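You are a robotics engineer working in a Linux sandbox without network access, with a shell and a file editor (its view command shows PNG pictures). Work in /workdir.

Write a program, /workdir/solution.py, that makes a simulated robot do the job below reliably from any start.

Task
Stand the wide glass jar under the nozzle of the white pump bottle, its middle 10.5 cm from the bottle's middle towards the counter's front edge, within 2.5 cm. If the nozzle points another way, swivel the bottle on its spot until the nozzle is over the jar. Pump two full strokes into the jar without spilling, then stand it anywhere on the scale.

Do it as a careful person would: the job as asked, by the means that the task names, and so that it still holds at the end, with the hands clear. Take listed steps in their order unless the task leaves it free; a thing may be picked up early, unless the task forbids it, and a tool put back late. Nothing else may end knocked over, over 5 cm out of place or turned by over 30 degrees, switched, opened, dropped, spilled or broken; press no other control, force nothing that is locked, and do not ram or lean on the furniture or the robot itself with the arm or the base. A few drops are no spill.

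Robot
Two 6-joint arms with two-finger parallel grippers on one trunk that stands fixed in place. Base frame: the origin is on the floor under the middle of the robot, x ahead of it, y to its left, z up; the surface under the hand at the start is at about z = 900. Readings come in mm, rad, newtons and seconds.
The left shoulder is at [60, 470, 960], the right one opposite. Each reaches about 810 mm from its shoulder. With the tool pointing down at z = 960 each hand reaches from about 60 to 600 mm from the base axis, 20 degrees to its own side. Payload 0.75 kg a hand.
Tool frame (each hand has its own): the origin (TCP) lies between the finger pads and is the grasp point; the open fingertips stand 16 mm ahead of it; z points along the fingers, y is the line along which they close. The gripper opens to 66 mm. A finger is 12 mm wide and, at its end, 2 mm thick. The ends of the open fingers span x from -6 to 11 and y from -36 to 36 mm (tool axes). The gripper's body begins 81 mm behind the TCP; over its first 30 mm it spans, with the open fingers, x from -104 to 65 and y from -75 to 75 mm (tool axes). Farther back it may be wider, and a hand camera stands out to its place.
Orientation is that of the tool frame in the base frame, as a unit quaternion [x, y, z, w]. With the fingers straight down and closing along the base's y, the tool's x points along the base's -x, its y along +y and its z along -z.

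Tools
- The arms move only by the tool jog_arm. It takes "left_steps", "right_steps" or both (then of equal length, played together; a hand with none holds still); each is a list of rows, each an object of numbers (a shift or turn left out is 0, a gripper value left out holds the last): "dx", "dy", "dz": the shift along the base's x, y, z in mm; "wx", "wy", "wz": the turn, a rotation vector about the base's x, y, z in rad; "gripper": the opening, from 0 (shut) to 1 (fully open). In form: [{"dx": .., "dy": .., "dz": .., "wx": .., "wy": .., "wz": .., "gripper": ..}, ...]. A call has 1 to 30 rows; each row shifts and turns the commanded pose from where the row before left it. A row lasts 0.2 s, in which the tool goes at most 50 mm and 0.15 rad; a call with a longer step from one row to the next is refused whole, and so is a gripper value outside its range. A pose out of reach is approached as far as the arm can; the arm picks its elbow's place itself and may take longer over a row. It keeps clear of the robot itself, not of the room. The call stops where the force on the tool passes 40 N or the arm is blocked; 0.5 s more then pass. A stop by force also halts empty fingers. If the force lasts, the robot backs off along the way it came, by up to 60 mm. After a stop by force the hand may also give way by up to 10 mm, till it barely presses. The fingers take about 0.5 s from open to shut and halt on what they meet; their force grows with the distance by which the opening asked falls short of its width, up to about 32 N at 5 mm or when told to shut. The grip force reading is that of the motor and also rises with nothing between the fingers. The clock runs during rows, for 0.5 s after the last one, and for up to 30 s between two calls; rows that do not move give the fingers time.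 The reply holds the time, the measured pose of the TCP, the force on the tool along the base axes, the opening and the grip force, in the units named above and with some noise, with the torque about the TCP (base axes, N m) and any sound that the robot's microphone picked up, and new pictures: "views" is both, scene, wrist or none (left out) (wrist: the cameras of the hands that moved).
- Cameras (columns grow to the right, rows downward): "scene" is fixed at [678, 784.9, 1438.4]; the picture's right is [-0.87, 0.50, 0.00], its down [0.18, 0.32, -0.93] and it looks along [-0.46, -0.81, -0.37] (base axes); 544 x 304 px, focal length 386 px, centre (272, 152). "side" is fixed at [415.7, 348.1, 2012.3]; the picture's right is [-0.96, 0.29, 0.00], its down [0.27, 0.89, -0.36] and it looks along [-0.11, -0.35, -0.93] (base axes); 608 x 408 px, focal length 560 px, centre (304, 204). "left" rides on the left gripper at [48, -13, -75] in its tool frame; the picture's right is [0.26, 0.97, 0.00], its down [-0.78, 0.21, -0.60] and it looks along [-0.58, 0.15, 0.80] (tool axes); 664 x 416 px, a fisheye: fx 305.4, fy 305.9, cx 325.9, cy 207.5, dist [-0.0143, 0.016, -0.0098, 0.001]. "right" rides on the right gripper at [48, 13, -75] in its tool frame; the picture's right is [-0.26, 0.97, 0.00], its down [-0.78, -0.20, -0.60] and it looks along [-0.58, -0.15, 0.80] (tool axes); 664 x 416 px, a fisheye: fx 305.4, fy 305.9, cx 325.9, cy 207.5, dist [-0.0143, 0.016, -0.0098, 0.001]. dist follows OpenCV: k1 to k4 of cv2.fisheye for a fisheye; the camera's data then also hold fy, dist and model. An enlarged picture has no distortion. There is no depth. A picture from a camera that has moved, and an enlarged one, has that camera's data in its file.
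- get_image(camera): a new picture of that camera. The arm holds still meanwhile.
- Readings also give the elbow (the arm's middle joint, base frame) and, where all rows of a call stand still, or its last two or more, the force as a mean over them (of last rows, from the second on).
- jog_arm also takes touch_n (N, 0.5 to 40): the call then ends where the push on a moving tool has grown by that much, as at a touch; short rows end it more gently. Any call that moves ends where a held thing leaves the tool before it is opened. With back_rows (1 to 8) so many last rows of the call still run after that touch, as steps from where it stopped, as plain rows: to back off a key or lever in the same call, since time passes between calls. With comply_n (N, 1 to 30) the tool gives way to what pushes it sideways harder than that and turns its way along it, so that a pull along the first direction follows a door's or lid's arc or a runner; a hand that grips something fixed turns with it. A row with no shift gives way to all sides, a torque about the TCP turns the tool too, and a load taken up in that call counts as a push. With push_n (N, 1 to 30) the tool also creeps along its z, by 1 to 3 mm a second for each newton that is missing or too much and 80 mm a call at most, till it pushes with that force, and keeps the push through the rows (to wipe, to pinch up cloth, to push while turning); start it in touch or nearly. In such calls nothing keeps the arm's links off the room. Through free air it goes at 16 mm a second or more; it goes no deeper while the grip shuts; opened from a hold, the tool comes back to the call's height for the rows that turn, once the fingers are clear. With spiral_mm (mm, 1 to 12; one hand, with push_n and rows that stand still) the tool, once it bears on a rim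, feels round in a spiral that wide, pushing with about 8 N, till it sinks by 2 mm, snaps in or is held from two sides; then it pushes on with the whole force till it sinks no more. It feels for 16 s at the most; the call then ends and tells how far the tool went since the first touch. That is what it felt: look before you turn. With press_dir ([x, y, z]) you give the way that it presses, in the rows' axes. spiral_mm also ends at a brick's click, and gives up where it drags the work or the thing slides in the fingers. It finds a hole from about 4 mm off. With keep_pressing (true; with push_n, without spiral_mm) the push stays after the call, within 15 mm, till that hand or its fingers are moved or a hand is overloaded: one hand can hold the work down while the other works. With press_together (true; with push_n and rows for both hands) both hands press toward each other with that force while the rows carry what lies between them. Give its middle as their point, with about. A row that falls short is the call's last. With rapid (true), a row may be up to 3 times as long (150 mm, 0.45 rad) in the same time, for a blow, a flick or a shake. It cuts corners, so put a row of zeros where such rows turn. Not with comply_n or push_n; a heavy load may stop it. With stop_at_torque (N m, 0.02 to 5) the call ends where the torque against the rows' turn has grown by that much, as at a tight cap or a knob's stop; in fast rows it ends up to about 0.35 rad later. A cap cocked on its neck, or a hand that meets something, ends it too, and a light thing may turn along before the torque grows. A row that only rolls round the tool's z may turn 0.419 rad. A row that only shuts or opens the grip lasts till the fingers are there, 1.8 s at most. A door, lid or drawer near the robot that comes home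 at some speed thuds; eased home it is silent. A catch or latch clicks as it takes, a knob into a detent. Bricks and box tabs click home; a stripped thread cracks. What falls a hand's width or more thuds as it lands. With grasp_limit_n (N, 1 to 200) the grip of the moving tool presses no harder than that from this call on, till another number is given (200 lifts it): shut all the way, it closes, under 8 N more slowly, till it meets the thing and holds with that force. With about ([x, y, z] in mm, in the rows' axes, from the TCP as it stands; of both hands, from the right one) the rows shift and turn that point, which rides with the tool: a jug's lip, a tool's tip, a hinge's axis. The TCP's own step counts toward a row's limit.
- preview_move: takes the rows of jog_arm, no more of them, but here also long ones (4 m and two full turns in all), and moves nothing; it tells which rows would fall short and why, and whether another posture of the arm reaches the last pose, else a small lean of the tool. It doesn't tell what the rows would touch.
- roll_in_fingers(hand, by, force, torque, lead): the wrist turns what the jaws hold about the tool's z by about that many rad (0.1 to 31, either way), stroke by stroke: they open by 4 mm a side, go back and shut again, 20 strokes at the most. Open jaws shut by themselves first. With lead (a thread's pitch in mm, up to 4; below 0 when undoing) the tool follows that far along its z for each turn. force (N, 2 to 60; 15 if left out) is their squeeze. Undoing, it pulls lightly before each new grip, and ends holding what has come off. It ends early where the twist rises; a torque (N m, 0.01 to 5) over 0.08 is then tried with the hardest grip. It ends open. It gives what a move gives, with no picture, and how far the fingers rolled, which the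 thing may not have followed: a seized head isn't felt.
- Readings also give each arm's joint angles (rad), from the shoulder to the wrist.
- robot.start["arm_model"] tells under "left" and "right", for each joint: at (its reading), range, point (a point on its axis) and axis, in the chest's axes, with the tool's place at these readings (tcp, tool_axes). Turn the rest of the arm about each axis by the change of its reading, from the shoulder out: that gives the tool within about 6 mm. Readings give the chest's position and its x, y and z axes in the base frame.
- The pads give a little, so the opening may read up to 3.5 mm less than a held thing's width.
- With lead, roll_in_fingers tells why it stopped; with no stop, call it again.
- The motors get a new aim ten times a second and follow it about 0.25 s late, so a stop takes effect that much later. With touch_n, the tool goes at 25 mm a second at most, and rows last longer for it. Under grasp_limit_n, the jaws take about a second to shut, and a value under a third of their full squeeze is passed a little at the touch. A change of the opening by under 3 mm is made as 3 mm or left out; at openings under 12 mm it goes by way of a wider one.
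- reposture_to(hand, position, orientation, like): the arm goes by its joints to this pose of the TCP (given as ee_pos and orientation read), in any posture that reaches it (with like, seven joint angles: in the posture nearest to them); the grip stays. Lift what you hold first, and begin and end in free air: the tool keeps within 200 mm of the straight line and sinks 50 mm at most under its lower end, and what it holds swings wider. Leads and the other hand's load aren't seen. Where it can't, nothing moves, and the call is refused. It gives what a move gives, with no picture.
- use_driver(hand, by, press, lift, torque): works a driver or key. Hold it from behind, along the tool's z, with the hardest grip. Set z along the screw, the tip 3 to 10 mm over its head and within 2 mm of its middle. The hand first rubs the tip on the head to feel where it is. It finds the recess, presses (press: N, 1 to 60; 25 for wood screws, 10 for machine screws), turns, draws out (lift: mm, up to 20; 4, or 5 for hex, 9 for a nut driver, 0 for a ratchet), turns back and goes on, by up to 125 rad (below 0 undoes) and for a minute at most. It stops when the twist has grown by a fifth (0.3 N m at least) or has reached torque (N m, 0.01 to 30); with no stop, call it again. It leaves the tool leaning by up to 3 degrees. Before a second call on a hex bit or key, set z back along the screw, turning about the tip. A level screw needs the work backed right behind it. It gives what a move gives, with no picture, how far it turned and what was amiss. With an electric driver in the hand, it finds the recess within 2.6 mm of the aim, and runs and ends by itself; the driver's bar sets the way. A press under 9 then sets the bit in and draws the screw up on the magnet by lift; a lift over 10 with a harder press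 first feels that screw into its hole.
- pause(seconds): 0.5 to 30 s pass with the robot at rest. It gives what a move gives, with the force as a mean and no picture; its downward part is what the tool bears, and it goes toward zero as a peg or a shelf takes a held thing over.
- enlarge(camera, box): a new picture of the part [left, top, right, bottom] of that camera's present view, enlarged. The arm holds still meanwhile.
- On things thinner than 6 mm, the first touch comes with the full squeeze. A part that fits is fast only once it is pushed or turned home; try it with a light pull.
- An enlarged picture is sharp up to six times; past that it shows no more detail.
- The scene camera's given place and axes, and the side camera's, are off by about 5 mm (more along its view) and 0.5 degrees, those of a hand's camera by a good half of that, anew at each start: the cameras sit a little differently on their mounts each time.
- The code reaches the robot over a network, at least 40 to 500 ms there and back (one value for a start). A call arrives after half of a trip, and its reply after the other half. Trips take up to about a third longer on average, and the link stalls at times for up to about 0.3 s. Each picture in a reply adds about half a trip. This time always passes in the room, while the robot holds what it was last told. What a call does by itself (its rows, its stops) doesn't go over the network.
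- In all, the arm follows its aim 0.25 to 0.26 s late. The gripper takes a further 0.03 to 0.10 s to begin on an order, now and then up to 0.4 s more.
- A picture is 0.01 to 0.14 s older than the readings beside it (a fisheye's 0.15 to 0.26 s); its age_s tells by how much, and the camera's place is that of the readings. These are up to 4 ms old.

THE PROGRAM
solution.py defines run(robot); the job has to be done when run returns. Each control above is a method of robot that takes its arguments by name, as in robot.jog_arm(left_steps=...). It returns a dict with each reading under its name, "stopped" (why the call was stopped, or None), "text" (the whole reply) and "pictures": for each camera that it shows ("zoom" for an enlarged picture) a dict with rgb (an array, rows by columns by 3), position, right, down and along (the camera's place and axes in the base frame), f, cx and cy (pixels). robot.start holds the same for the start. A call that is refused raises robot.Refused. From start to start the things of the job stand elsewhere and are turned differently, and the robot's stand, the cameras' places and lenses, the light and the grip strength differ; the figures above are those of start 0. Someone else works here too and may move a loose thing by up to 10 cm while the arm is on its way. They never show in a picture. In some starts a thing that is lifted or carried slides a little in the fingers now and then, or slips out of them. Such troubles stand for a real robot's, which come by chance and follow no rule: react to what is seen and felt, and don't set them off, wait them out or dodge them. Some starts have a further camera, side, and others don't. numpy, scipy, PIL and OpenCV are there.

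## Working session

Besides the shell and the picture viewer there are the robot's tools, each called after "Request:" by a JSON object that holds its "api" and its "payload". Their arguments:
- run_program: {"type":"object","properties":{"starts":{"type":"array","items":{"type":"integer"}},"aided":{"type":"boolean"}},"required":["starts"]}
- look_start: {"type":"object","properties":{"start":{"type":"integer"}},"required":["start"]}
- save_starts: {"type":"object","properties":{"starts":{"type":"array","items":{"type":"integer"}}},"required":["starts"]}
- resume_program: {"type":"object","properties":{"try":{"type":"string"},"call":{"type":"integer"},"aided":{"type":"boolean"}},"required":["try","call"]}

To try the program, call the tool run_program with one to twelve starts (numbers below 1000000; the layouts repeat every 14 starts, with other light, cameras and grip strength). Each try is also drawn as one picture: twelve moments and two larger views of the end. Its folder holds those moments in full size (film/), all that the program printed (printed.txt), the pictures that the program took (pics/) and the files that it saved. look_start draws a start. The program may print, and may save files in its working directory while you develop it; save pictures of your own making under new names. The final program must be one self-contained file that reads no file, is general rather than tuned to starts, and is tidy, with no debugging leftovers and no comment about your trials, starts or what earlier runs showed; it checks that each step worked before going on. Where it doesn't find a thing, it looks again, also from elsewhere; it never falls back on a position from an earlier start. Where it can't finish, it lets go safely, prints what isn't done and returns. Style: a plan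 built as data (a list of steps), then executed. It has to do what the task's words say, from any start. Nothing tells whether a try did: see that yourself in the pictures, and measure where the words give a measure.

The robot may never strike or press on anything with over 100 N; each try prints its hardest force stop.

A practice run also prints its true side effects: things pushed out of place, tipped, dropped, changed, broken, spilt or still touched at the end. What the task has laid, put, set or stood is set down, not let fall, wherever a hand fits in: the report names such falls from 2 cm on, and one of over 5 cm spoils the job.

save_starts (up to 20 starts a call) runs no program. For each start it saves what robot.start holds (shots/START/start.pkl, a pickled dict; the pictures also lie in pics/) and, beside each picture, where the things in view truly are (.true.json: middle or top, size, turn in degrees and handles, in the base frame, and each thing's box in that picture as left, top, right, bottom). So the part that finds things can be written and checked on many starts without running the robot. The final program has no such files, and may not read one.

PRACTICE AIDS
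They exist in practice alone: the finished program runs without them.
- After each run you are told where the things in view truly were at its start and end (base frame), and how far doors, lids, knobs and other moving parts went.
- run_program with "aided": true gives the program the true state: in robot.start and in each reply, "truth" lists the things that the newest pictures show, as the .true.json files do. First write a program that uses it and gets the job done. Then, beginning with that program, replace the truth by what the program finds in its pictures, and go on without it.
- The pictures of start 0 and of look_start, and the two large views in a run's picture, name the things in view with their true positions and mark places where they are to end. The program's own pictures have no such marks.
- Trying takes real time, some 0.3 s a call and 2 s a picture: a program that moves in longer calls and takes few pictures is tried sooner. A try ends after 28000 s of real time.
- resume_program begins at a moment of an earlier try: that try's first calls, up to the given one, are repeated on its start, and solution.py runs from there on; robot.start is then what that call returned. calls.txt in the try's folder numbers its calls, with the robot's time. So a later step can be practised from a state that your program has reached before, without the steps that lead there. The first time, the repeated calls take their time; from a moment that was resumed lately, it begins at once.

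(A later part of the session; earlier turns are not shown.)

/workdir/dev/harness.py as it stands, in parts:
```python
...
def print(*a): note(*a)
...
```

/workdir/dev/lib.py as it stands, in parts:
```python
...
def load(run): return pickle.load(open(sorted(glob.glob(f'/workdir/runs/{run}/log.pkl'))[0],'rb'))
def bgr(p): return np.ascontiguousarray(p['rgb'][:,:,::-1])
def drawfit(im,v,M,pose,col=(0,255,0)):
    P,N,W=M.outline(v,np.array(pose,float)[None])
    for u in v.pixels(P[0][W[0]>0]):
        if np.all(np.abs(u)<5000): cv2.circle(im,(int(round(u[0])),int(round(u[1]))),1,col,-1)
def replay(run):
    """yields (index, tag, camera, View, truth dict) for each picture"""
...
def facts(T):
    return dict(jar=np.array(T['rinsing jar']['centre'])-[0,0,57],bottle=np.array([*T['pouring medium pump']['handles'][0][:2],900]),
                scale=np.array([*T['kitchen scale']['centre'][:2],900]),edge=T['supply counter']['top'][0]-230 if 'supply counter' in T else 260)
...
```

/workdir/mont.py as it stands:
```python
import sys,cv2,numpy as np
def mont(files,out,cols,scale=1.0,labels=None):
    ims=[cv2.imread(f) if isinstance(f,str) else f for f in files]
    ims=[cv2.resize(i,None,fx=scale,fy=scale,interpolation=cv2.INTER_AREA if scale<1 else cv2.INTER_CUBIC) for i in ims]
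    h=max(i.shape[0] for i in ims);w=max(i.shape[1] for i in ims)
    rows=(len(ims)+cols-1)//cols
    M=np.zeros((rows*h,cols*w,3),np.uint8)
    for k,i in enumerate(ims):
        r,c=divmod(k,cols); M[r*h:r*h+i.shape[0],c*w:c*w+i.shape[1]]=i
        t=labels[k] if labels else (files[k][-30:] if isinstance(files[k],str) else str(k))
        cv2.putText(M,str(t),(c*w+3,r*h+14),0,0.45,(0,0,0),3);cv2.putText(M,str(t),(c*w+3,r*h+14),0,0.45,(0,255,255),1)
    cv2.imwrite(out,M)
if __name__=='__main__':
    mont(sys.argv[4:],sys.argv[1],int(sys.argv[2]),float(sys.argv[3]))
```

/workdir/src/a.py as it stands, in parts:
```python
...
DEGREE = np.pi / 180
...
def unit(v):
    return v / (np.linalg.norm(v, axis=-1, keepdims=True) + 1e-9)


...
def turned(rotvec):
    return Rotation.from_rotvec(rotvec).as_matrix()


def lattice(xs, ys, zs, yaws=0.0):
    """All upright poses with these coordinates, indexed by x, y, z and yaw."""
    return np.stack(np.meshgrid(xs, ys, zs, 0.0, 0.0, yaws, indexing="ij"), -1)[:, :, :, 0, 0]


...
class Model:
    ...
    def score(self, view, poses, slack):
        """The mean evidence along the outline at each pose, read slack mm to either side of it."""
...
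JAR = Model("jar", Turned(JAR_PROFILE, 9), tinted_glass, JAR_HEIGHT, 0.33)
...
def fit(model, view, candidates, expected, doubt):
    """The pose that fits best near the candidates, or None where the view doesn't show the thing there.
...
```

```bash
cd /workdir; for r in runs/012*; do echo == $r; cut -c1-330 $r/notes.txt; done
```

```text
== runs/012_start14
  survey#7 jar [ 291. -170.  900.] tilt 0 bottle [520. -13.] J-B true [-229. -157.] seen [-232.8 -155.5] J-pan true [ -58. -370.] seen [ -61.1 -368.5] nozzle 177/180 front 180 [4, 4, 3]
Next: stand the jar in front of the bottle.
    fit#10 jar 0.50 err [-2.9 -5.2 -8.6] lean [1.8 6. ] moved [-0.7 -1.8 -8.6]
    fit#12 jar None
That did not work: the jar is not where it was.
  survey#21 jar [ 344. -192.  900.] tilt 0 bottle [520. -13.] J-B true [-176. -179.] seen [-177.6 -177.8] J-pan true [  -5. -392.] seen [  -5.8 -390.8] nozzle 177/180 front 180 [3, 4, 3]
Next: stand the jar in front of the bottle.
    fit#24 jar 0.42 err [  4.7  -1.1 -11.7] lean [3.2 4.6] moved [  4.3   2.3 -11.7]
    fit#26 jar 0.38 err [-0.1 -2.  -3.4] lean [2.7 1. ] moved [-4.8 -0.9  8.3]
    fit#29 jar 0.46 err [ 1.  -4.4 -3.7] lean [2.6 5.6] moved [ 1.  -2.4 -0.4]
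    took right 1 45 w 5.3 [ 340. -192.  903.] 3 hand-jar [-27.   18.2 114. ]
    down 0/0 7/1 13/3 15/10 6/9 5/9 4/9 z [5.9 5.6 5.6] [417.   5. 906.] 9 w 4.1
  survey#51 jar [421.  13. 900.] tilt 0 bottle [520. -13.] J-B true [-99.  26.] seen [-100.5   27.3] J-pan true [  72. -187.] seen [  72.  -185.8] nozzle 177/180 front 180 [4, 4, 3]
Next: stand the jar in front of the bottle.
    fit#54 jar 0.52 err [1.1 1.4 3.4] lean [-1.9  1.9] moved [0.8 5.7 3.4]
    fit#56 jar 0.36 err [ 10.2 -11.7  -2.1] lean [ 2.6 -0. ] moved [  9.1 -13.1  -5.5]
    fit#60 jar 0.42 err [1.2 2.5 3.7] lean [-0.5  1.4] moved [-9.  14.1  5.8]
    took left -1 45 w 4.2 [425.   0. 903.] 4 hand-jar [-27.8 -17.2 114. ]
    down 6/5 8/5 8/5 9/5 -8/22 -1/2 0/0 z [16.1 15.8 15.8] [424. -39. 900.] 0 w 2.4
  survey#82 jar [424. -39. 900.] tilt 0 bottle [520. -13.] J-B true [-96. -26.] seen [-97.7 -24.8] J-pan true [  75. -239.] seen [  74.2 -238. ] nozzle 177/180 front 180 [4, 4, 3]
Next: stand the jar in front of the bottle.
    fit#85 jar 0.46 err [  3.7  -7.  -11.9] lean [2.5 4.6] moved [  3.8  -3.  -11.9]
    fit#87 jar None
That did not work: the jar is not where it was.
  survey#98 jar [424. -39. 900.] tilt 0 bottle [520. -13.] J-B true [-96. -26.] seen [-97.6 -24.4] J-pan true [  75. -239.] seen [  74.5 -237.8] nozzle 177/180 front 180 [4, 4, 3]
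Next: stand the jar in front of the bottle.
    fit#101 jar 0.45 err [  4.2  -6.8 -12. ] lean [2.3 4.8] moved [  4.3  -3.1 -12. ]
    fit#103 jar 0.34 err [ 6.9  1.2 -9.2] lean [4.7 5.6] moved [2.7 8.  2.9]
    fit#106 jar 0.41 err [10.7  2.4 -5.6] lean [3.4 6.1] moved [3.8 1.2 3.5]
    took right 1 45 w 4.8 [425. -33. 901.] 1 hand-jar [-23.7  13.2 114.8]
    down -1/1 3/3 4/3 9/3 28/5 10/4 z [3.4 2.5 2.1] [416.  -2. 902.] 3 w 4.2
  survey#126 jar [415.   0. 900.] tilt 0 bottle [520. -13.] J-B true [-105.   13.] seen [-106.2   14.7] J-pan true [  66. -200.] seen [  65.5 -198.2] nozzle 177/180 front 180 [4, 4, 3]
Next: stand the jar in front of the bottle.
    fit#129 jar 0.43 err [  3.6  -6.4 -11.9] lean [0.9 4.7] moved [  2.8  -2.7 -11.9]
    fit#131 jar 0.40 err [ 9.7 -1.4 -9.7] lean [5.3 6.4] moved [6.1 5.  2.2]
    fit#137 jar 0.39 err [12.1  5.8 -4.3] lean [1.3 4.1] moved [2.5 6.2 6.4]
    took right 1 45 w 6.3 [415.  -2. 901.] 1 hand-jar [-22.3  13.9 111.9]
    down 0/2 -1/4 -2/7 -2/8 6/8 z [7.6 7.2 7. ] [416.  -2. 905.] 8 w 5.1
  survey#156 jar [414.   5. 900.] tilt 0 bottle [520. -13.] J-B true [-106.   18.] seen [-108.1   19.6] J-pan true [  65. -195.] seen [  63.6 -193.6] nozzle 177/180 front 180 [4, 4, 3]
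Next: stand the jar in front of the bottle.
    fit#160 jar 0.45 err [  2.4  -6.9 -11.1] lean [0.8 5.3] moved [  2.7  -3.1 -11.1]
    fit#162 jar 0.36 err [ 8.2 -3.8 -7.6] lean [5.8 2.9] moved [5.9 3.2 3.5]
    fit#168 jar 0.40 err [10.4 -0.7 -4.3] lean [3.3 4.4] moved [2.2 2.  4.2]
    took right 1 40 w 6.0 [414.   3. 901.] 1 hand-jar [-21.8  11.7 116.4]
    down -1/2 -1/2 -1/4 -1/5 9/6 9/5 z [4.9 4.7 3.9] [417. -12. 904.] 5 w 5.3
  survey#188 jar [417.  -7. 900.] tilt 0 bottle [520. -13.] J-B true [-103.    6.] seen [-104.7    7.8] J-pan true [  68. -207.] seen [  67.1 -205.5] nozzle 177/180 front 180 [4, 4, 3]
Next: pump two full strokes.
    fit#191 pump head 0.56 err [  6.2 -14.8  -9.7] lean [3.4 6.1] moved [ 4.5 -9.1 -9.7]
    fit#194 pump head 0.50 err [ 2.8 -9.4 -5.1] lean [2.2 6.5] moved [-3.5  5.4  4.5]
    fit#196 pump head 0.42 err [ 6.8 -2.2 -4.8] lean [2.9 1.3] moved [4.  7.2 0.4]
    stroke 22.7: -13.7/-0.0/9 -5.0/-0.0/7 2.0/2.0/6 6.7/5.3/12 9.3/7.5/14 12.5/10.5/16 15.3/13.0/19 18.0/15.6/22 19.6/17.4/23 22.1/19.9/25 22.4/20.0/29 22.7/20.0/32 -9.4/-0.0/16 -13.4/-0.0/1 bottle [520. -13.]
    stroke 23.2: -11.4/-0.0/13 -8.1/-0.0/11 -3.6/-0.0/9 2.6/1.5/9 7.0/5.3/8 10.2/8.3/16 12.2/10.4/16 14.9/12.8/16 17.6/15.3/22 20.1/17.8/24 22.3/19.8/27 23.1/20.0/29 23.2/20.0/31 -8.2/-0.0/11 -13.7/-0.0/11 bottle [520. -13.]
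  survey#241 jar [417.  -7. 900.] tilt 0 bottle [520. -13.] J-B true [-103.    6.] seen [-103.6    7.6] J-pan true [  68. -207.] seen [  67.1 -206. ] nozzle 177/180 front 180 [4, 4, 3]
Next: stand the jar on the scale.
    fit#245 jar 0.51 err [ 6.7 -4.7  0.7] lean [-2.3  2.6] moved [ 6.1 -0.7  0.7]
    fit#247 jar 0.45 err [2.5 1.9 3.5] lean [-1.4 -0.6] moved [-4.2  6.6  2.7]
    fit#250 jar 0.40 err [10.7 -3.9  2.3] lean [ 0.7 -0.1] moved [ 8.2 -5.8 -1.2]
    took left -1 45 w 5.3 [414.  -7. 902.] 2 hand-jar [-27.3 -14.3 119.5]
That did not work: the left arm was stopped: stopped in row 5 (left hand): the held thing left the tool; the commanded pose is now the measured one.
  survey#264 jar [385.  -3. 900.] tilt 0 bottle [520. -13.] J-B true [-135.   10.] seen [-135.9   11.4] J-pan true [  36. -203.] seen [  35.1 -202. ] nozzle 177/180 front 180 [4, 4, 3]
Next: stand the jar on the scale.
    fit#267 jar 0.44 err [ 1.2 -0.2  3.5] lean [-1.4  1.8] moved [1.2 4.  3.5]
    fit#269 jar None
That did not work: the jar is not where it was.
  survey#279 jar [385.  -3. 900.] tilt 0 bottle [520. -13.] J-B true [-135.   10.] seen [-135.8   11.7] J-pan true [  36. -203.] seen [  34.4 -201.8] nozzle 177/180 front 180 [4, 4, 3]
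Next: stand the jar on the scale.
    fit#282 jar 0.52 err [ 3.4 -6.1  1. ] lean [-1.2  0.6] moved [ 3.5 -2.   1. ]
    fit#284 jar 0.36 err [ 6.2 -5.1  0.1] lean [-1.4 -2.5] moved [ 2.8  1.  -0.9]
    fit#287 jar 0.41 err [ 8.8 -0.2  0.2] lean [-5.9  2.3] moved [2.6 5.  0.1]
    took left -1 45 w 6.3 [381.  -6. 903.] 3 hand-jar [-25.3 -17.1 112.7]
    down -1/4 4/4 6/4 34/6 36/6 31/9 30/9 z [5.7 5.3 4.7] [357. 189. 924.] 11 w 4.1
  survey#309 jar [356. 195. 918.] tilt 0 bottle [520. -13.] J-B true [-164.  208.] seen [-165.1  210.8] J-pan true [ 7. -5.] seen [ 7.3 -2.9] nozzle 177/180 front 180 [3, 4, 3]
The job is done.
== runs/012_start23
  survey#7 jar [ 387. -163.  900.] tilt 0 bottle [575.  15.] J-B true [-188. -178.] seen [-186.6 -180.4] J-pan true [ -31. -370.] seen [ -27.7 -371.6] nozzle 186/180 front 180 [4, 4, 3]
Next: stand the jar in front of the bottle.
    fit#10 jar 0.51 err [ 15.4   9.9 -12.4] lean [-3.8  3.9] moved [ 11.1  10.9 -12.4]
    fit#12 jar 0.44 err [ 1.8 -1.3  0.1] lean [-0.8 -4.8] moved [-13.6 -11.2  12.4]
That did not work: the jar is not where it was.
  survey#22 jar [ 387. -163.  900.] tilt 0 bottle [575.  15.] J-B true [-188. -178.] seen [-186.6 -180.3] J-pan true [ -31. -370.] seen [ -27.7 -371.7] nozzle 186/180 front 180 [4, 4, 3]
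Next: stand the jar in front of the bottle.
    fit#25 jar 0.48 err [ 7.6  2.6 -5.1] lean [-0.5 -0.3] moved [ 3.5  3.5 -5.1]
    fit#27 jar 0.40 err [ 6.3 -1.3 -3.6] lean [0.3 1.1] moved [-1.4 -3.9  1.5]
    fit#33 jar 0.38 err [ 3.5 -1.1 -2.5] lean [-0.9 -2.2] moved [-2.8  0.2  2. ]
    took right 1 40 w 6.3 [ 388. -167.  901.] 1 hand-jar [-22.5  22.5 112.7]
    down 0/0 -1/4 1/6 11/7 18/8 6/7 10/7 9/7 z [6.2 4.2 3.9 4.1] [470.  27. 904.] 6 w 5.7
  survey#58 jar [472.  32. 900.] tilt 0 bottle [575.  15.] J-B true [-103.   17.] seen [-102.8   16.1] J-pan true [  54. -175.] seen [  55.7 -175.3] nozzle 183/180 front 181 [4, 4, 3]
Next: stand the jar in front of the bottle.
    fit#61 jar 0.49 err [-1.1  0.1 -7.8] lean [1.4 0.6] moved [-4.1 -0.2 -7.8]
    fit#63 jar None
That did not work: the jar is not where it was.
  survey#73 jar [407.  61. 900.] tilt 0 bottle [575.  15.] J-B true [-168.   46.] seen [-167.5   45.3] J-pan true [ -11. -146.] seen [  -9. -146.] nozzle 183/180 front 181 [3, 4, 3]
Next: stand the jar in front of the bottle.
    fit#76 jar 0.48 err [-0.7 -0.8 -8.5] lean [2.6 0.4] moved [-4.1 -1.2 -8.5]
    fit#78 jar 0.43 err [ 1.7  0.4 -5.7] lean [-0.1  0.1] moved [2.4 1.2 2.8]
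    fit#81 jar 0.38 err [ 2.7 -3.2 -5. ] lean [1.4 1.1] moved [ 1.  -3.6  0.7]
    took left -1 45 w 4.7 [406.  63. 901.] 0 hand-jar [-28.1 -18.3 113.2]
    down 0/1 1/3 4/3 8/3 47/5 30/4 25/3 z [3.5 2.2 1.9] [468.   8. 902.] 2 w 4.3
  survey#102 jar [468.   6. 900.] tilt 0 bottle [575.  15.] J-B true [-107.   -9.] seen [-106.7  -10.4] J-pan true [  50. -201.] seen [  52.  -201.8] nozzle 183/180 front 181 [4, 4, 3]
Next: pump two full strokes.
    fit#105 pump head 0.55 err [ -3.6   1.3 -10.5] lean [1.8 2.5] moved [ -6.4   0.2 -10.5]
    fit#108 pump head 0.61 err [-1.   0.4 -7.2] lean [2.2 1. ] moved [ 2.6 -0.9  3.2]
    fit#110 pump head 0.54 err [ 5.3 -3.5 -7.1] lean [2.6 1.4] moved [ 6.3 -4.   0.2]
    stroke 20.7: -15.9/-0.0/11 -9.8/-0.0/9 -0.1/0.7/6 4.9/5.4/15 6.4/6.8/14 10.0/10.0/16 13.2/13.1/19 16.0/15.9/16 19.5/19.0/24 20.6/20.0/24 20.7/20.0/28 -13.1/-0.0/18 -18.7/-0.0/10 bottle [575.  15.]
    stroke 20.9: -14.0/-0.0/18 -13.5/-0.0/12 -8.0/-0.0/9 0.2/0.9/10 3.2/3.6/10 9.1/9.2/18 10.3/10.6/13 13.2/13.0/20 16.5/16.2/22 18.0/17.8/22 20.4/20.0/21 20.8/20.0/33 20.9/20.0/28 -18.1/-0.0/15 -18.9/-0.0/1 bottle [575.  15.]
  survey#154 jar [468.   6. 900.] tilt 0 bottle [575.  15.] J-B true [-107.   -9.] seen [-106.2  -10.8] J-pan true [  50. -201.] seen [  51.9 -202. ] nozzle 183/180 front 181 [4, 4, 3]
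Next: stand the jar on the scale.
    fit#157 jar 0.49 err [-0.8 -2.5 -9.2] lean [2.8 0.6] moved [-4.2 -1.9 -9.2]
    fit#159 jar 0.41 err [-0.9  1.6 -3.7] lean [ 1.3 -0.1] moved [-0.1  4.   5.4]
    fit#162 jar 0.37 err [  6.6 -10.7  -3.9] lean [ 8.4 -0.8] moved [  7.6 -12.2  -0.1]
    took left -1 45 w 4.1 [466.   6. 901.] 1 hand-jar [-29.2 -17.  115. ]
    down 1/2 7/1 9/2 23/2 34/2 34/2 32/2 z [5.5 2.1 1.4 0.7] [410. 211. 919.] 1 w 4.1
  survey#185 jar [411. 213. 918.] tilt 0 bottle [575.  15.] J-B true [-164.  198.] seen [-162.9  197.9] J-pan true [-7.  6.] seen [-4.9  7.5] nozzle 183/180 front 180 [4, 4, 3]
The job is done.
== runs/012_start25
  survey#7 jar [ 360. -103.  900.] tilt 0 bottle [593.  31.] J-B true [-233. -134.] seen [-235.6 -134.3] J-pan true [ -58. -370.] seen [ -60.7 -372.4] nozzle 180/180 front 177 [4, 4, 3]
Next: stand the jar in front of the bottle.
    fit#10 jar 0.53 err [  2.5 -11.8   6.3] lean [-0.8 -5.1] moved [-1.4 -7.7  6.3]
    fit#12 jar 0.38 err [-0.5 -5.9  2.9] lean [-1.  -4.9] moved [-3.1  5.9 -3.4]
    fit#15 jar 0.35 err [-1.2 -8.8  5.7] lean [ 1. -8.] moved [-0.7 -2.8  2.8]
    took left -1 45 w 4.1 [ 359. -101.  901.] 1 hand-jar [-35.5 -18.5 117.9]
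    down -1/2 9/3 -1/3 -2/7 -2/6 8/7 -3/7 z [12.   9.7  8.7  8.9] [489.  25. 900.] 0 w 2.6
  survey#39 jar [488.  26. 900.] tilt 0 bottle [593.  31.] J-B true [-105.   -5.] seen [-106.2   -4.6] J-pan true [  70. -241.] seen [  68.2 -242.9] nozzle 177/180 front 178 [4, 4, 3]
Next: pump two full strokes.
    fit#42 pump head 0.54 err [-9.6 -2.4  7.2] lean [ 2.9 -2.1] moved [-16.1   1.2   7.2]
    fit#45 pump head 0.69 err [-6.3 -3.4  7.7] lean [ 3.3 -4. ] moved [ 3.3 -1.   0.5]
    fit#47 pump head 0.55 err [-3.6 -2.5  5.7] lean [ 1.5 -0.9] moved [ 2.6  0.8 -2. ]
    stroke 22.5: -12.1/-0.0/10 -6.2/-0.0/7 2.2/2.1/12 4.7/3.9/11 7.5/6.4/15 11.1/9.4/13 14.5/12.7/23 15.7/13.9/24 17.7/15.8/24 19.6/17.3/27 22.1/19.8/30 22.5/20.0/27 22.5/20.0/34 -20.7/-0.0/26 -20.9/-0.0/24 bottle [593.  31.]
    stroke 22.6: -12.3/-0.0/12 -2.8/-0.0/11 1.3/1.4/12 4.2/3.8/12 7.8/6.8/16 10.3/9.0/11 14.5/12.9/26 15.0/13.3/15 17.3/15.3/22 22.1/19.7/28 22.3/19.8/30 22.6/20.0/31 -17.9/-0.0/23 -23.3/-0.0/19 bottle [593.  31.]
  survey#93 jar [488.  26. 900.] tilt 0 bottle [593.  31.] J-B true [-105.   -5.] seen [-105.4   -5. ] J-pan true [  70. -241.] seen [  69.4 -243.1] nozzle 177/180 front 178 [4, 4, 3]
Next: stand the jar on the scale.
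    fit#96 jar 0.43 err [  5.  -14.3   4.9] lean [ 1.1 -5.4] moved [ -1.3 -10.9   4.9]
    fit#98 jar 0.46 err [-0.5 -5.9  4.4] lean [ 1.5 -3.9] moved [-5.5  8.5 -0.5]
    fit#101 jar 0.37 err [  7.  -13.5   8.7] lean [6.3 2.3] moved [ 7.5 -7.7  4.3]
    took left -1 45 w 4.6 [485.  26. 900.] 0 hand-jar [-28.6 -26.2 119.9]
    down -1/4 3/4 17/5 31/5 32/5 30/6 26/6 z [5.  3.6 2. ] [415. 265. 920.] 3 w 4.3
  survey#123 jar [415. 264. 918.] tilt 0 bottle [593.  31.] J-B true [-178.  233.] seen [-177.9  232.8] J-pan true [-3. -3.] seen [-3.  -5.4] nozzle 177/180 front 178 [4, 4, 3]
The job is done.
```

```bash
cd /workdir; cat > dev/t14.py <<'E'
from lib import *
# close-up looks with fit overlay: args run, indices (as in notes: fit#n)
run=sys.argv[1]; sel=[int(x)-1 for x in sys.argv[2].split(',')]; ims=[];lab=[]
for i,tag,c,v,T in replay(run):
    if i in sel:
        J=facts(T)['jar']; e=np.r_[J,0,0,0]; st=np.arange(-15,16,5)
        en=JAR.enough; JAR.enough=0; p=fit(JAR,v,lattice(st,st,st)+e,e,[50,50,12,5*DEGREE,5*DEGREE,0]); JAR.enough=en
        im=bgr(v.picture).copy(); raw=im.copy(); drawfit(im,v,JAR,p); ims+=[raw,im]; lab+=[f'#{i+1}',f'{JAR.score(v,p,1):.2f} {p[:3]-J} {np.degrees(p[3:5])}']
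mont(ims,'v/a.png',4,0.62,lab)
E
python3 dev/t14.py 012_start14 54,56,60,87,103,106,131,137,269,284
python3 - <<'E'
import sys; sys.path.insert(0,'/workdir/dev')
from lib import *
L=load('012_start14')
for a,b,h in((29,42,'right'),(60,74,'left'),(137,149,'right')):
  for i in range(a-1,b):
    t,k,r=L[i]
    if 'jog' not in t: continue
    rows=k[h+'_steps']; s=np.array([sum(x.get(q,0) for x in rows) for q in('dx','dy','dz')]); J=[q for q in r['truth'] if q['name']=='rinsing jar']
    print(i+1,t[:5],s,'at',np.array(r[h+'_ee_pos']),'F',np.array(r[h+'_contact_force']),r[h+'_width'],r[h+'_finger_force'],J and (J[0]['centre'],J[0]['tilt'],J[0]['foot_top_z']))
  print()
E
```

```text
30 take: [0 0 0] at [ 313.  -173.8 1017. ] F [-1.1 -3.8  5.2] 5.3 33.7 ([340.0, -192.0, 960.0], 3, [899.0, 1020.0])
31 :jog_ [ 0.  0. 15.] at [ 311.1 -175.4 1017.6] F [ -3.2  -1.9 -10. ] 4.9 32.7 ([336.0, -191.0, 958.0], 0, [900.0, 1015.0])
32 :jog_ [ 1.9  1.6 14.4] at [ 313.4 -173.1 1025.8] F [ 3.5  2.3 -8.9] 4.9 33.0 ([339.0, -188.0, 966.0], 1, [907.0, 1025.0])
33 :jog_ [-0.4 -0.7  6.2] at [ 313.  -172.5 1033.1] F [ 5.2  4.9 -6.3] 4.9 32.8 ([340.0, -186.0, 973.0], 3, [913.0, 1034.0])
34 :jog_ [-2.1 54.1 -1.1] at [ 311.1 -123.  1041.7] F [ -9.  -10.6  -5.6] 4.2 33.0 ([344.0, -125.0, 982.0], 10, [915.0, 1049.0])
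35 :jog_ [13.6 54.6 -9.7] at [ 324.5  -67.6 1031.9] F [ -9.6 -11.9  -6.9] 4.1 33.1 ([357.0, -69.0, 972.0], 9, [906.0, 1037.0])
36 :jog_ [21.6 38.5  0. ] at [ 346.5  -29.1 1031. ] F [-10.8 -13.3  -6.5] 4.1 32.9 ([378.0, -29.0, 971.0], 9, [905.0, 1037.0])
37 :jog_ [39.3 29.3  1. ] at [ 383.5    1.7 1030.1] F [-12.5 -12.9  -5.6] 4.1 33.0 ([414.0, 1.0, 970.0], 9, [904.0, 1036.0])
38 down: [  0.    0.  -19.1] at [ 386.7    4.3 1022.9] F [3.1 3.2 9.8] 4.1 33.0 ([417.0, 4.0, 963.0], 9, [897.0, 1029.0])
39 down: [ 0.  0. -6.] at [ 386.6    5.3 1022.6] F [ 5.3  6.5 14.4] 4.1 32.2 ([417.0, 5.0, 963.0], 9, [897.0, 1029.0])
40 down: [0. 0. 8.] at [ 385.9    5.4 1022.6] F [-3.6 -3.   2.2] 4.1 33.1 ([417.0, 5.0, 963.0], 9, [897.0, 1029.0])
41 letgo [0 0 0] at [ 385.6    5.4 1023. ] F [-2.7 -0.4  3.9] 40.0 0.0 ([421.0, 11.0, 959.0], 2, [899.0, 1018.0])
42 letgo [ 0.  0. 40.] at [ 386.3    5.2 1040.4] F [-4.5 -4.7 -8.1] 40.1 0.1 ([421.0, 13.0, 957.0], 0, [900.0, 1015.0])

61 take: [0 0 0] at [ 397.2  -17.2 1017. ] F [-10.3  13.2   0.2] 4.2 32.6 ([425.0, 0.0, 960.0], 4, [899.0, 1021.0])
62 :jog_ [ 0.  0. 15.] at [ 397.1  -17.2 1024.3] F [-11.2  15.2  -7.5] 3.7 33.0 ([428.0, -1.0, 968.0], 5, [906.0, 1029.0])
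63 :jog_ [0.1 0.  7.7] at [ 396.8  -18.2 1026.4] F [-8.1  9.2 -8.4] 3.7 33.2 ([427.0, -3.0, 970.0], 5, [908.0, 1031.0])
64 :jog_ [0.4 1.  5.6] at [ 397.8  -17.5 1026.7] F [-7.   7.  -9.1] 3.7 32.9 ([428.0, -2.0, 970.0], 5, [908.0, 1031.0])
65 :jog_ [-0.6  0.3  5.3] at [ 397.2  -18.2 1027.7] F [-3.5  2.1 -9.4] 3.7 33.4 ([428.0, -2.0, 971.0], 5, [909.0, 1032.0])
66 :jog_ [ -1.8 -23.8   3.5] at [ 396.9  -37.8 1050.1] F [-11.   15.3  -6. ] 9.4 0.0 ([406.0, -47.0, 967.0], 22, [892.0, 1043.0])
67 :jog_ [ -1.5  -4.2 -18.9] at [ 393.2  -44.1 1035.8] F [-12.6  14.4  -4.6] 2.4 33.0 ([421.0, -39.0, 959.0], 2, [899.0, 1018.0])
68 :jog_ [ 2.2  2.1 -4.6] at [ 393.4  -44.3 1033.3] F [-14.   15.   -3.2] 2.4 32.7 ([423.0, -38.0, 958.0], 0, [900.0, 1015.0])
69 down: [  0.    0.  -22.3] at [ 395.4  -47.4 1033.1] F [ 4.4 -7.3 18.1] 2.4 33.0 ([424.0, -40.0, 958.0], 1, [900.0, 1017.0])
70 down: [ 0.  0. -6.] at [ 395.   -47.  1032.8] F [ 4.1 -7.3 21.9] 2.4 32.8 ([424.0, -40.0, 958.0], 1, [900.0, 1016.0])
71 down: [0. 0. 8.] at [ 395.   -45.2 1032.8] F [-9.2  9.6  6. ] 2.4 33.1 ([424.0, -39.0, 957.0], 0, [900.0, 1015.0])
72 letgo [0 0 0] at [ 395.1  -44.8 1020.1] F [-2.5 -1.   7.6] 40.0 0.1 ([424.0, -38.0, 958.0], 0, [900.0, 1016.0])
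73 letgo [ 0.  0. 40.] at [ 395.1  -43.5 1044.8] F [-9.3 11.2 -4.9] 40.3 0.1 ([424.0, -39.0, 957.0], 0, [900.0, 1015.0])
74 letgo [ 0.  -1.3 15.3] at [ 396.8  -44.5 1050.5] F [-5.   6.  -4.3] 40.3 0.0 ([424.0, -39.0, 957.0], 0, [900.0, 1015.0])

138 take: [0 0 0] at [ 392.7   11.9 1012.9] F [ 3.5  3.2 11.6] 6.3 32.8 ([415.0, -2.0, 958.0], 1, [900.0, 1017.0])
139 :jog_ [ 0.  0. 15.] at [ 390.7   10.1 1014.2] F [-9.3 -9.7 -2. ] 5.8 32.7 ([414.0, -3.0, 959.0], 2, [900.0, 1018.0])
140 :jog_ [ 2.   1.8 13.7] at [ 392.8   10.5 1016.9] F [-7.5 -9.3 -4.3] 5.3 32.7 ([414.0, 0.0, 960.0], 4, [899.0, 1021.0])
141 :jog_ [-0.1  1.4 11. ] at [ 392.9   12.  1019.8] F [-5.8 -6.3 -7. ] 5.1 33.5 ([413.0, 4.0, 961.0], 7, [898.0, 1025.0])
142 :jog_ [-0.2 -0.1  8.1] at [ 392.9   12.9 1021.2] F [ 2.1  1.1 -5.8] 4.9 33.3 ([413.0, 6.0, 962.0], 8, [898.0, 1027.0])
143 :jog_ [  3.1 -12.5   8.3] at [ 395.4    5.1 1028.3] F [15.5 17.   0.5] 4.9 33.2 ([417.0, -2.0, 970.0], 8, [906.0, 1034.0])
144 down: [  0.    0.  -21.4] at [ 394.5    4.2 1020.5] F [11.3 13.4  4. ] 4.9 33.2 ([416.0, -2.0, 962.0], 8, [898.0, 1027.0])
145 down: [ 0.  0. -6.] at [ 394.4    4.7 1020.1] F [11.  12.   6.8] 5.1 33.6 ([416.0, -2.0, 962.0], 8, [898.0, 1026.0])
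146 down: [0. 0. 8.] at [ 393.9    4.2 1019.9] F [-1.7  1.1 -4.6] 5.1 32.2 ([416.0, -2.0, 962.0], 8, [898.0, 1026.0])
147 letgo [0 0 0] at [ 393.7    3.8 1023.6] F [ 2.9  3.9 -1.2] 40.0 0.0 ([416.0, 2.0, 960.0], 3, [899.0, 1020.0])
148 letgo [ 0.  0. 40.] at [ 395.9    4.1 1048.8] F [ 0.1  1.2 -9.7] 40.1 0.1 ([414.0, 5.0, 957.0], 0, [900.0, 1015.0])
149 letgo [-2.2 -0.3 14.8] at [ 394.4    4.3 1063.6] F [ 0.2  2.4 -9. ] 40.1 0.0 ([414.0, 5.0, 957.0], 0, [900.0, 1015.0])
```

View /workdir/v/a.png

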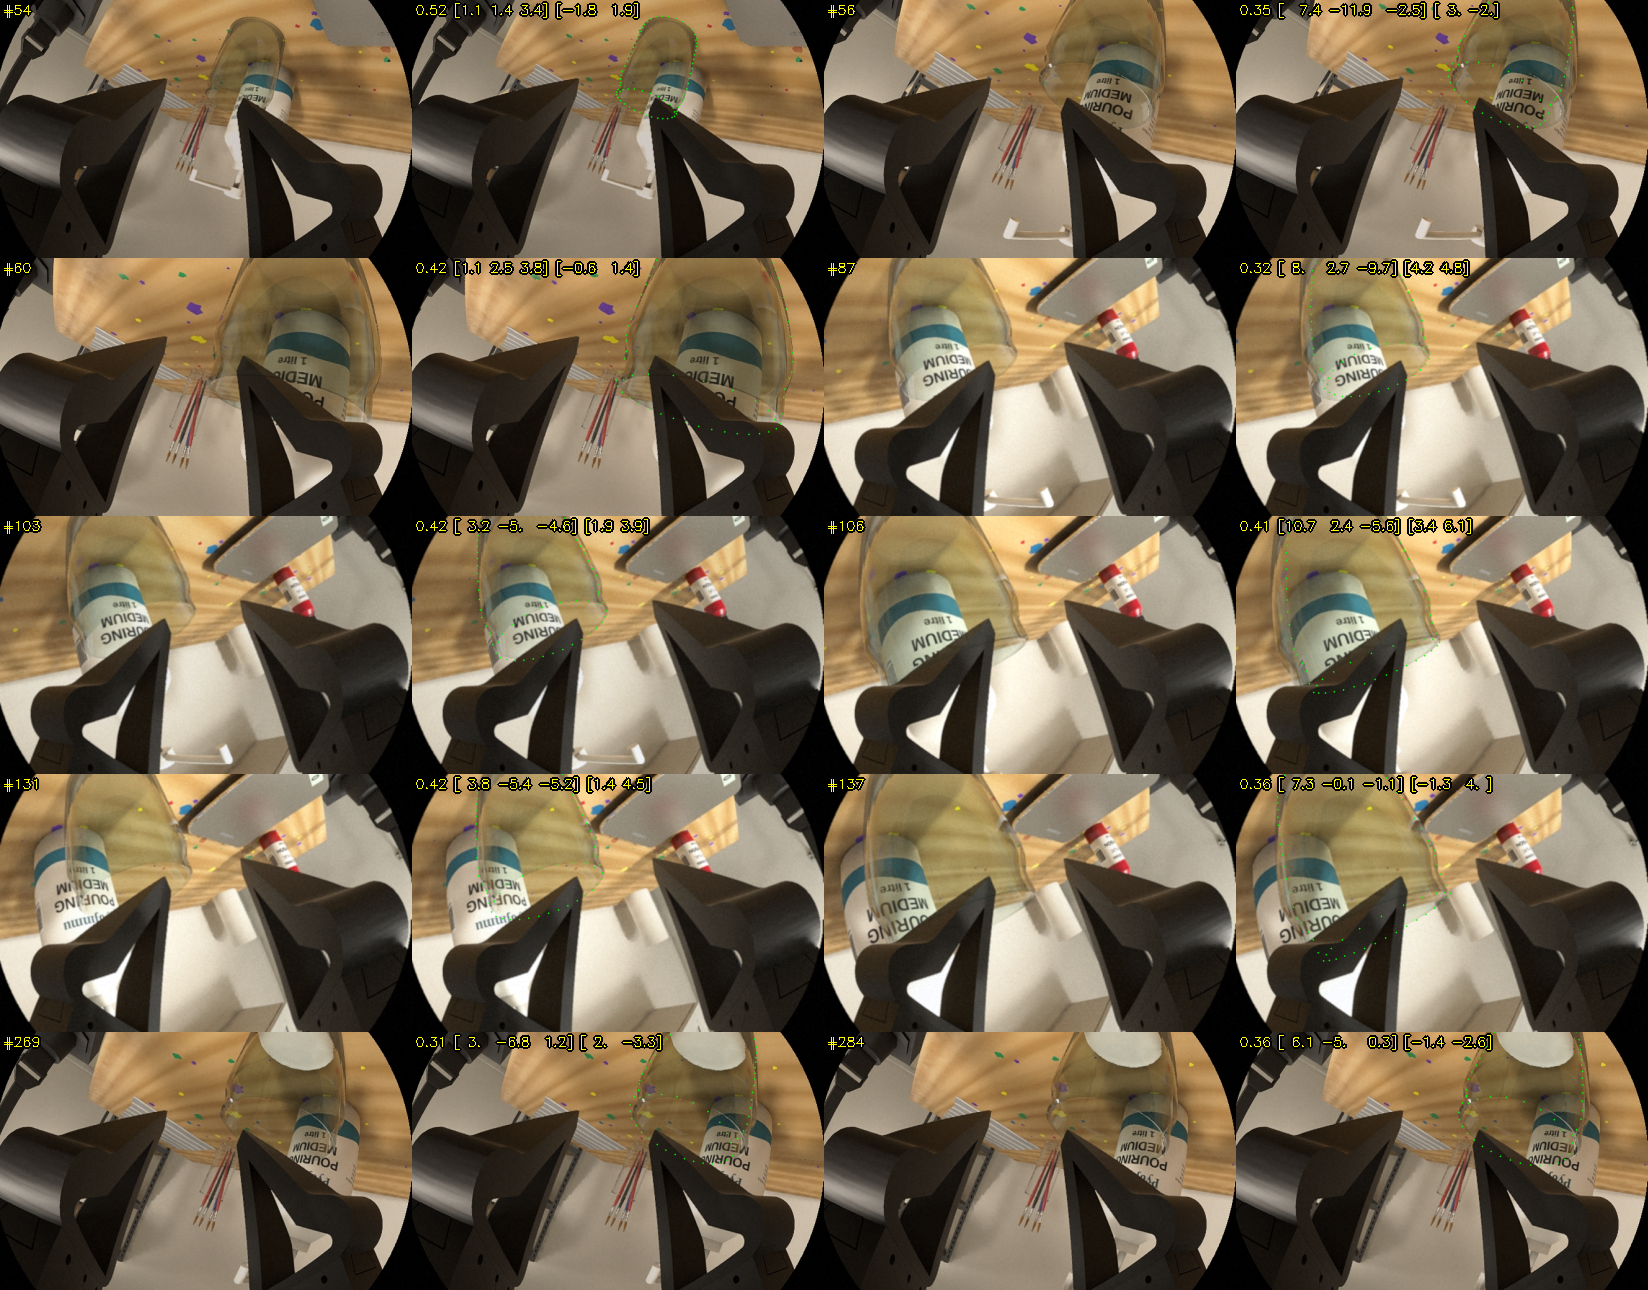

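```bash
cd /workdir; cat > dev/kin.py <<'E'
from lib import *
class Kin:
    def __init__(s,start,hand):
        m=start['arm_model'][hand]; s.m=m; J=m['joints'] if 'joints' in m else m
        s.at=np.array([j['at'] for j in J]); s.p=np.array([j['point'] for j in J],float); s.a=np.array([j['axis'] for j in J],float)
        s.tcp=np.array(m['tcp'],float); s.ax=np.array(m['tool_axes'],float); s.chest=np.array(start['chest position'],float)
        s.range=np.array([j['range'] for j in J])
    def fk(s,q):
        R=np.eye(3); t=np.zeros(3); P=[];A=[]
        for qi,at,p,a in zip(q,s.at,s.p,s.a):
            P.append(R@p+t); A.append(R@a); r=turned(unit(a)*(qi-at)); t=R@(p-r@p)+t; R=R@r
        x=R@s.tcp+t; P=np.array(P); A=np.array(A)
        return x+s.chest,R@s.ax.T,np.hstack([np.cross(A,x-P),A]).T
    def ik(s,x,A,q):
        q=np.array(q,float)
        for _ in range(20):
            y,B,J=s.fk(q); J=J.copy(); J[:,2]=0
            q+=np.linalg.lstsq(J,np.r_[x-y,Rotation.from_matrix(A@B.T).as_rotvec()],rcond=1e-6)[0]
        return q
def track(L,h):
    """yields i, tag, commanded q, measured q, reply"""
    S=L[0][2]; K=Kin(S,h); q=np.array(S[h+'_joint angles']); x=np.array(S[h+'_ee_pos']); A=Rotation.from_quat(S[h+'_orientation']).as_matrix()
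    for i,(t,k,r) in enumerate(L):
        if h+'_steps' not in k: continue
        for row in k[h+'_steps']:
            x=x+[row.get(c,0) for c in('dx','dy','dz')]; A=turned(np.array([row.get(c,0) for c in('wx','wy','wz')],float))@A
        q=np.array(r[h+'_joint angles']); xm=np.array(r[h+'_ee_pos']); Am=Rotation.from_quat(r[h+'_orientation']).as_matrix()
        if r['stopped']: x,A=xm,Am
        yield i+1,t,K.ik(x,A,q),K.ik(xm,Am,q),r,x,A,K
if __name__=='__main__':
    L=load(sys.argv[1]); h=sys.argv[2]; a,b=int(sys.argv[3]),int(sys.argv[4]); last=None; keep=[0,1,3,4,5,6]
    for i,t,qc,q,r,x,A,K in track(L,h):
        if a<=i<=b and last is not None: print(f'{i:3d} {t[:5]} lag',np.degrees(qc-q)[keep],'moved',np.degrees(q-last)[keep],'cmd-meas',x-r[h+'_ee_pos'],'F',np.array(r[h+'_contact_force']))
        last=q
E
python3 - <<'E'
import sys; sys.path.insert(0,'/workdir/dev')
from lib import *
S=load('012_start14')[0][2]; print(S['arm_model']['right']); print([k for k in S])
E
python3 dev/kin.py 012_start14 right 126 152
```

```text
{'at': [-0.00122, -0.33737, 0.0, 1.58424, 0.00157, 1.90031, 0.00122], 'range': [[-3.05433, 3.05433], [-1.81514, 1.22173], [0.0, 0.0], [0.03491, 3.10669], [-3.05433, 3.05433], [-1.8326, 2.19911], [-3.05433, 3.05433]], 'point': [[60.0, -470.0, -48.0], [60.0, -470.0, 0.0], [60.0, -470.0, 0.0], [16.9, -469.9, 302.8], [206.5, -470.2, 366.5], [301.3, -470.3, 398.3], [300.7, -470.2, 293.6]], 'axis': [[0.0, 0.0, 1.0], [0.0013, 1.0, 0.0], [0.0, 0.0, 0.0], [0.0013, 1.0, 0.0], [0.9479, -0.0012, 0.3184], [0.0008, 1.0, 0.0015], [-0.0054, 0.0015, -1.0]], 'slides': [False, False, False, False, False, False, False], 'tcp': [300.3, -470.0, 198.6], 'tool_axes': [[-1.0, 0.0028, 0.0046], [0.0028, 1.0, 0.0015], [-0.0046, 0.0015, -1.0]]}
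['stopped', 'text', 'time', 'left_ee_pos', 'left_orientation', 'left_contact_force', 'left_ft_torque', 'left_width', 'left_finger_force', 'left_joint angles', 'left_elbow', 'right_ee_pos', 'right_orientation', 'right_contact_force', 'right_ft_torque', 'right_width', 'right_finger_force', 'right_joint angles', 'right_elbow', 'chest position', 'chest axes', 'truth', 'pictures', 'arm_model']Traceback (most recent call last):
  File "/workdir/dev/kin.py", line 32, in <module>
    for i,t,qc,q,r,x,A,K in track(L,h):
                            ~~~~~^^^^^
  File "/workdir/dev/kin.py", line 22, in track
    S=L[0][2]; K=Kin(S,h); q=np.array(S[h+'_joint angles']); x=np.array(S[h+'_ee_pos']); A=Rotation.from_quat(S[h+'_orientation']).as_matrix()
                 ~~~^^^^^
  File "/workdir/dev/kin.py", line 5, in __init__
    s.at=np.array([j['at'] for j in J]); s.p=np.array([j['point'] for j in J],float); s.a=np.array([j['axis'] for j in J],float)
                   ~^^^^^^
TypeError: string indices must be integers, not 'str'
```

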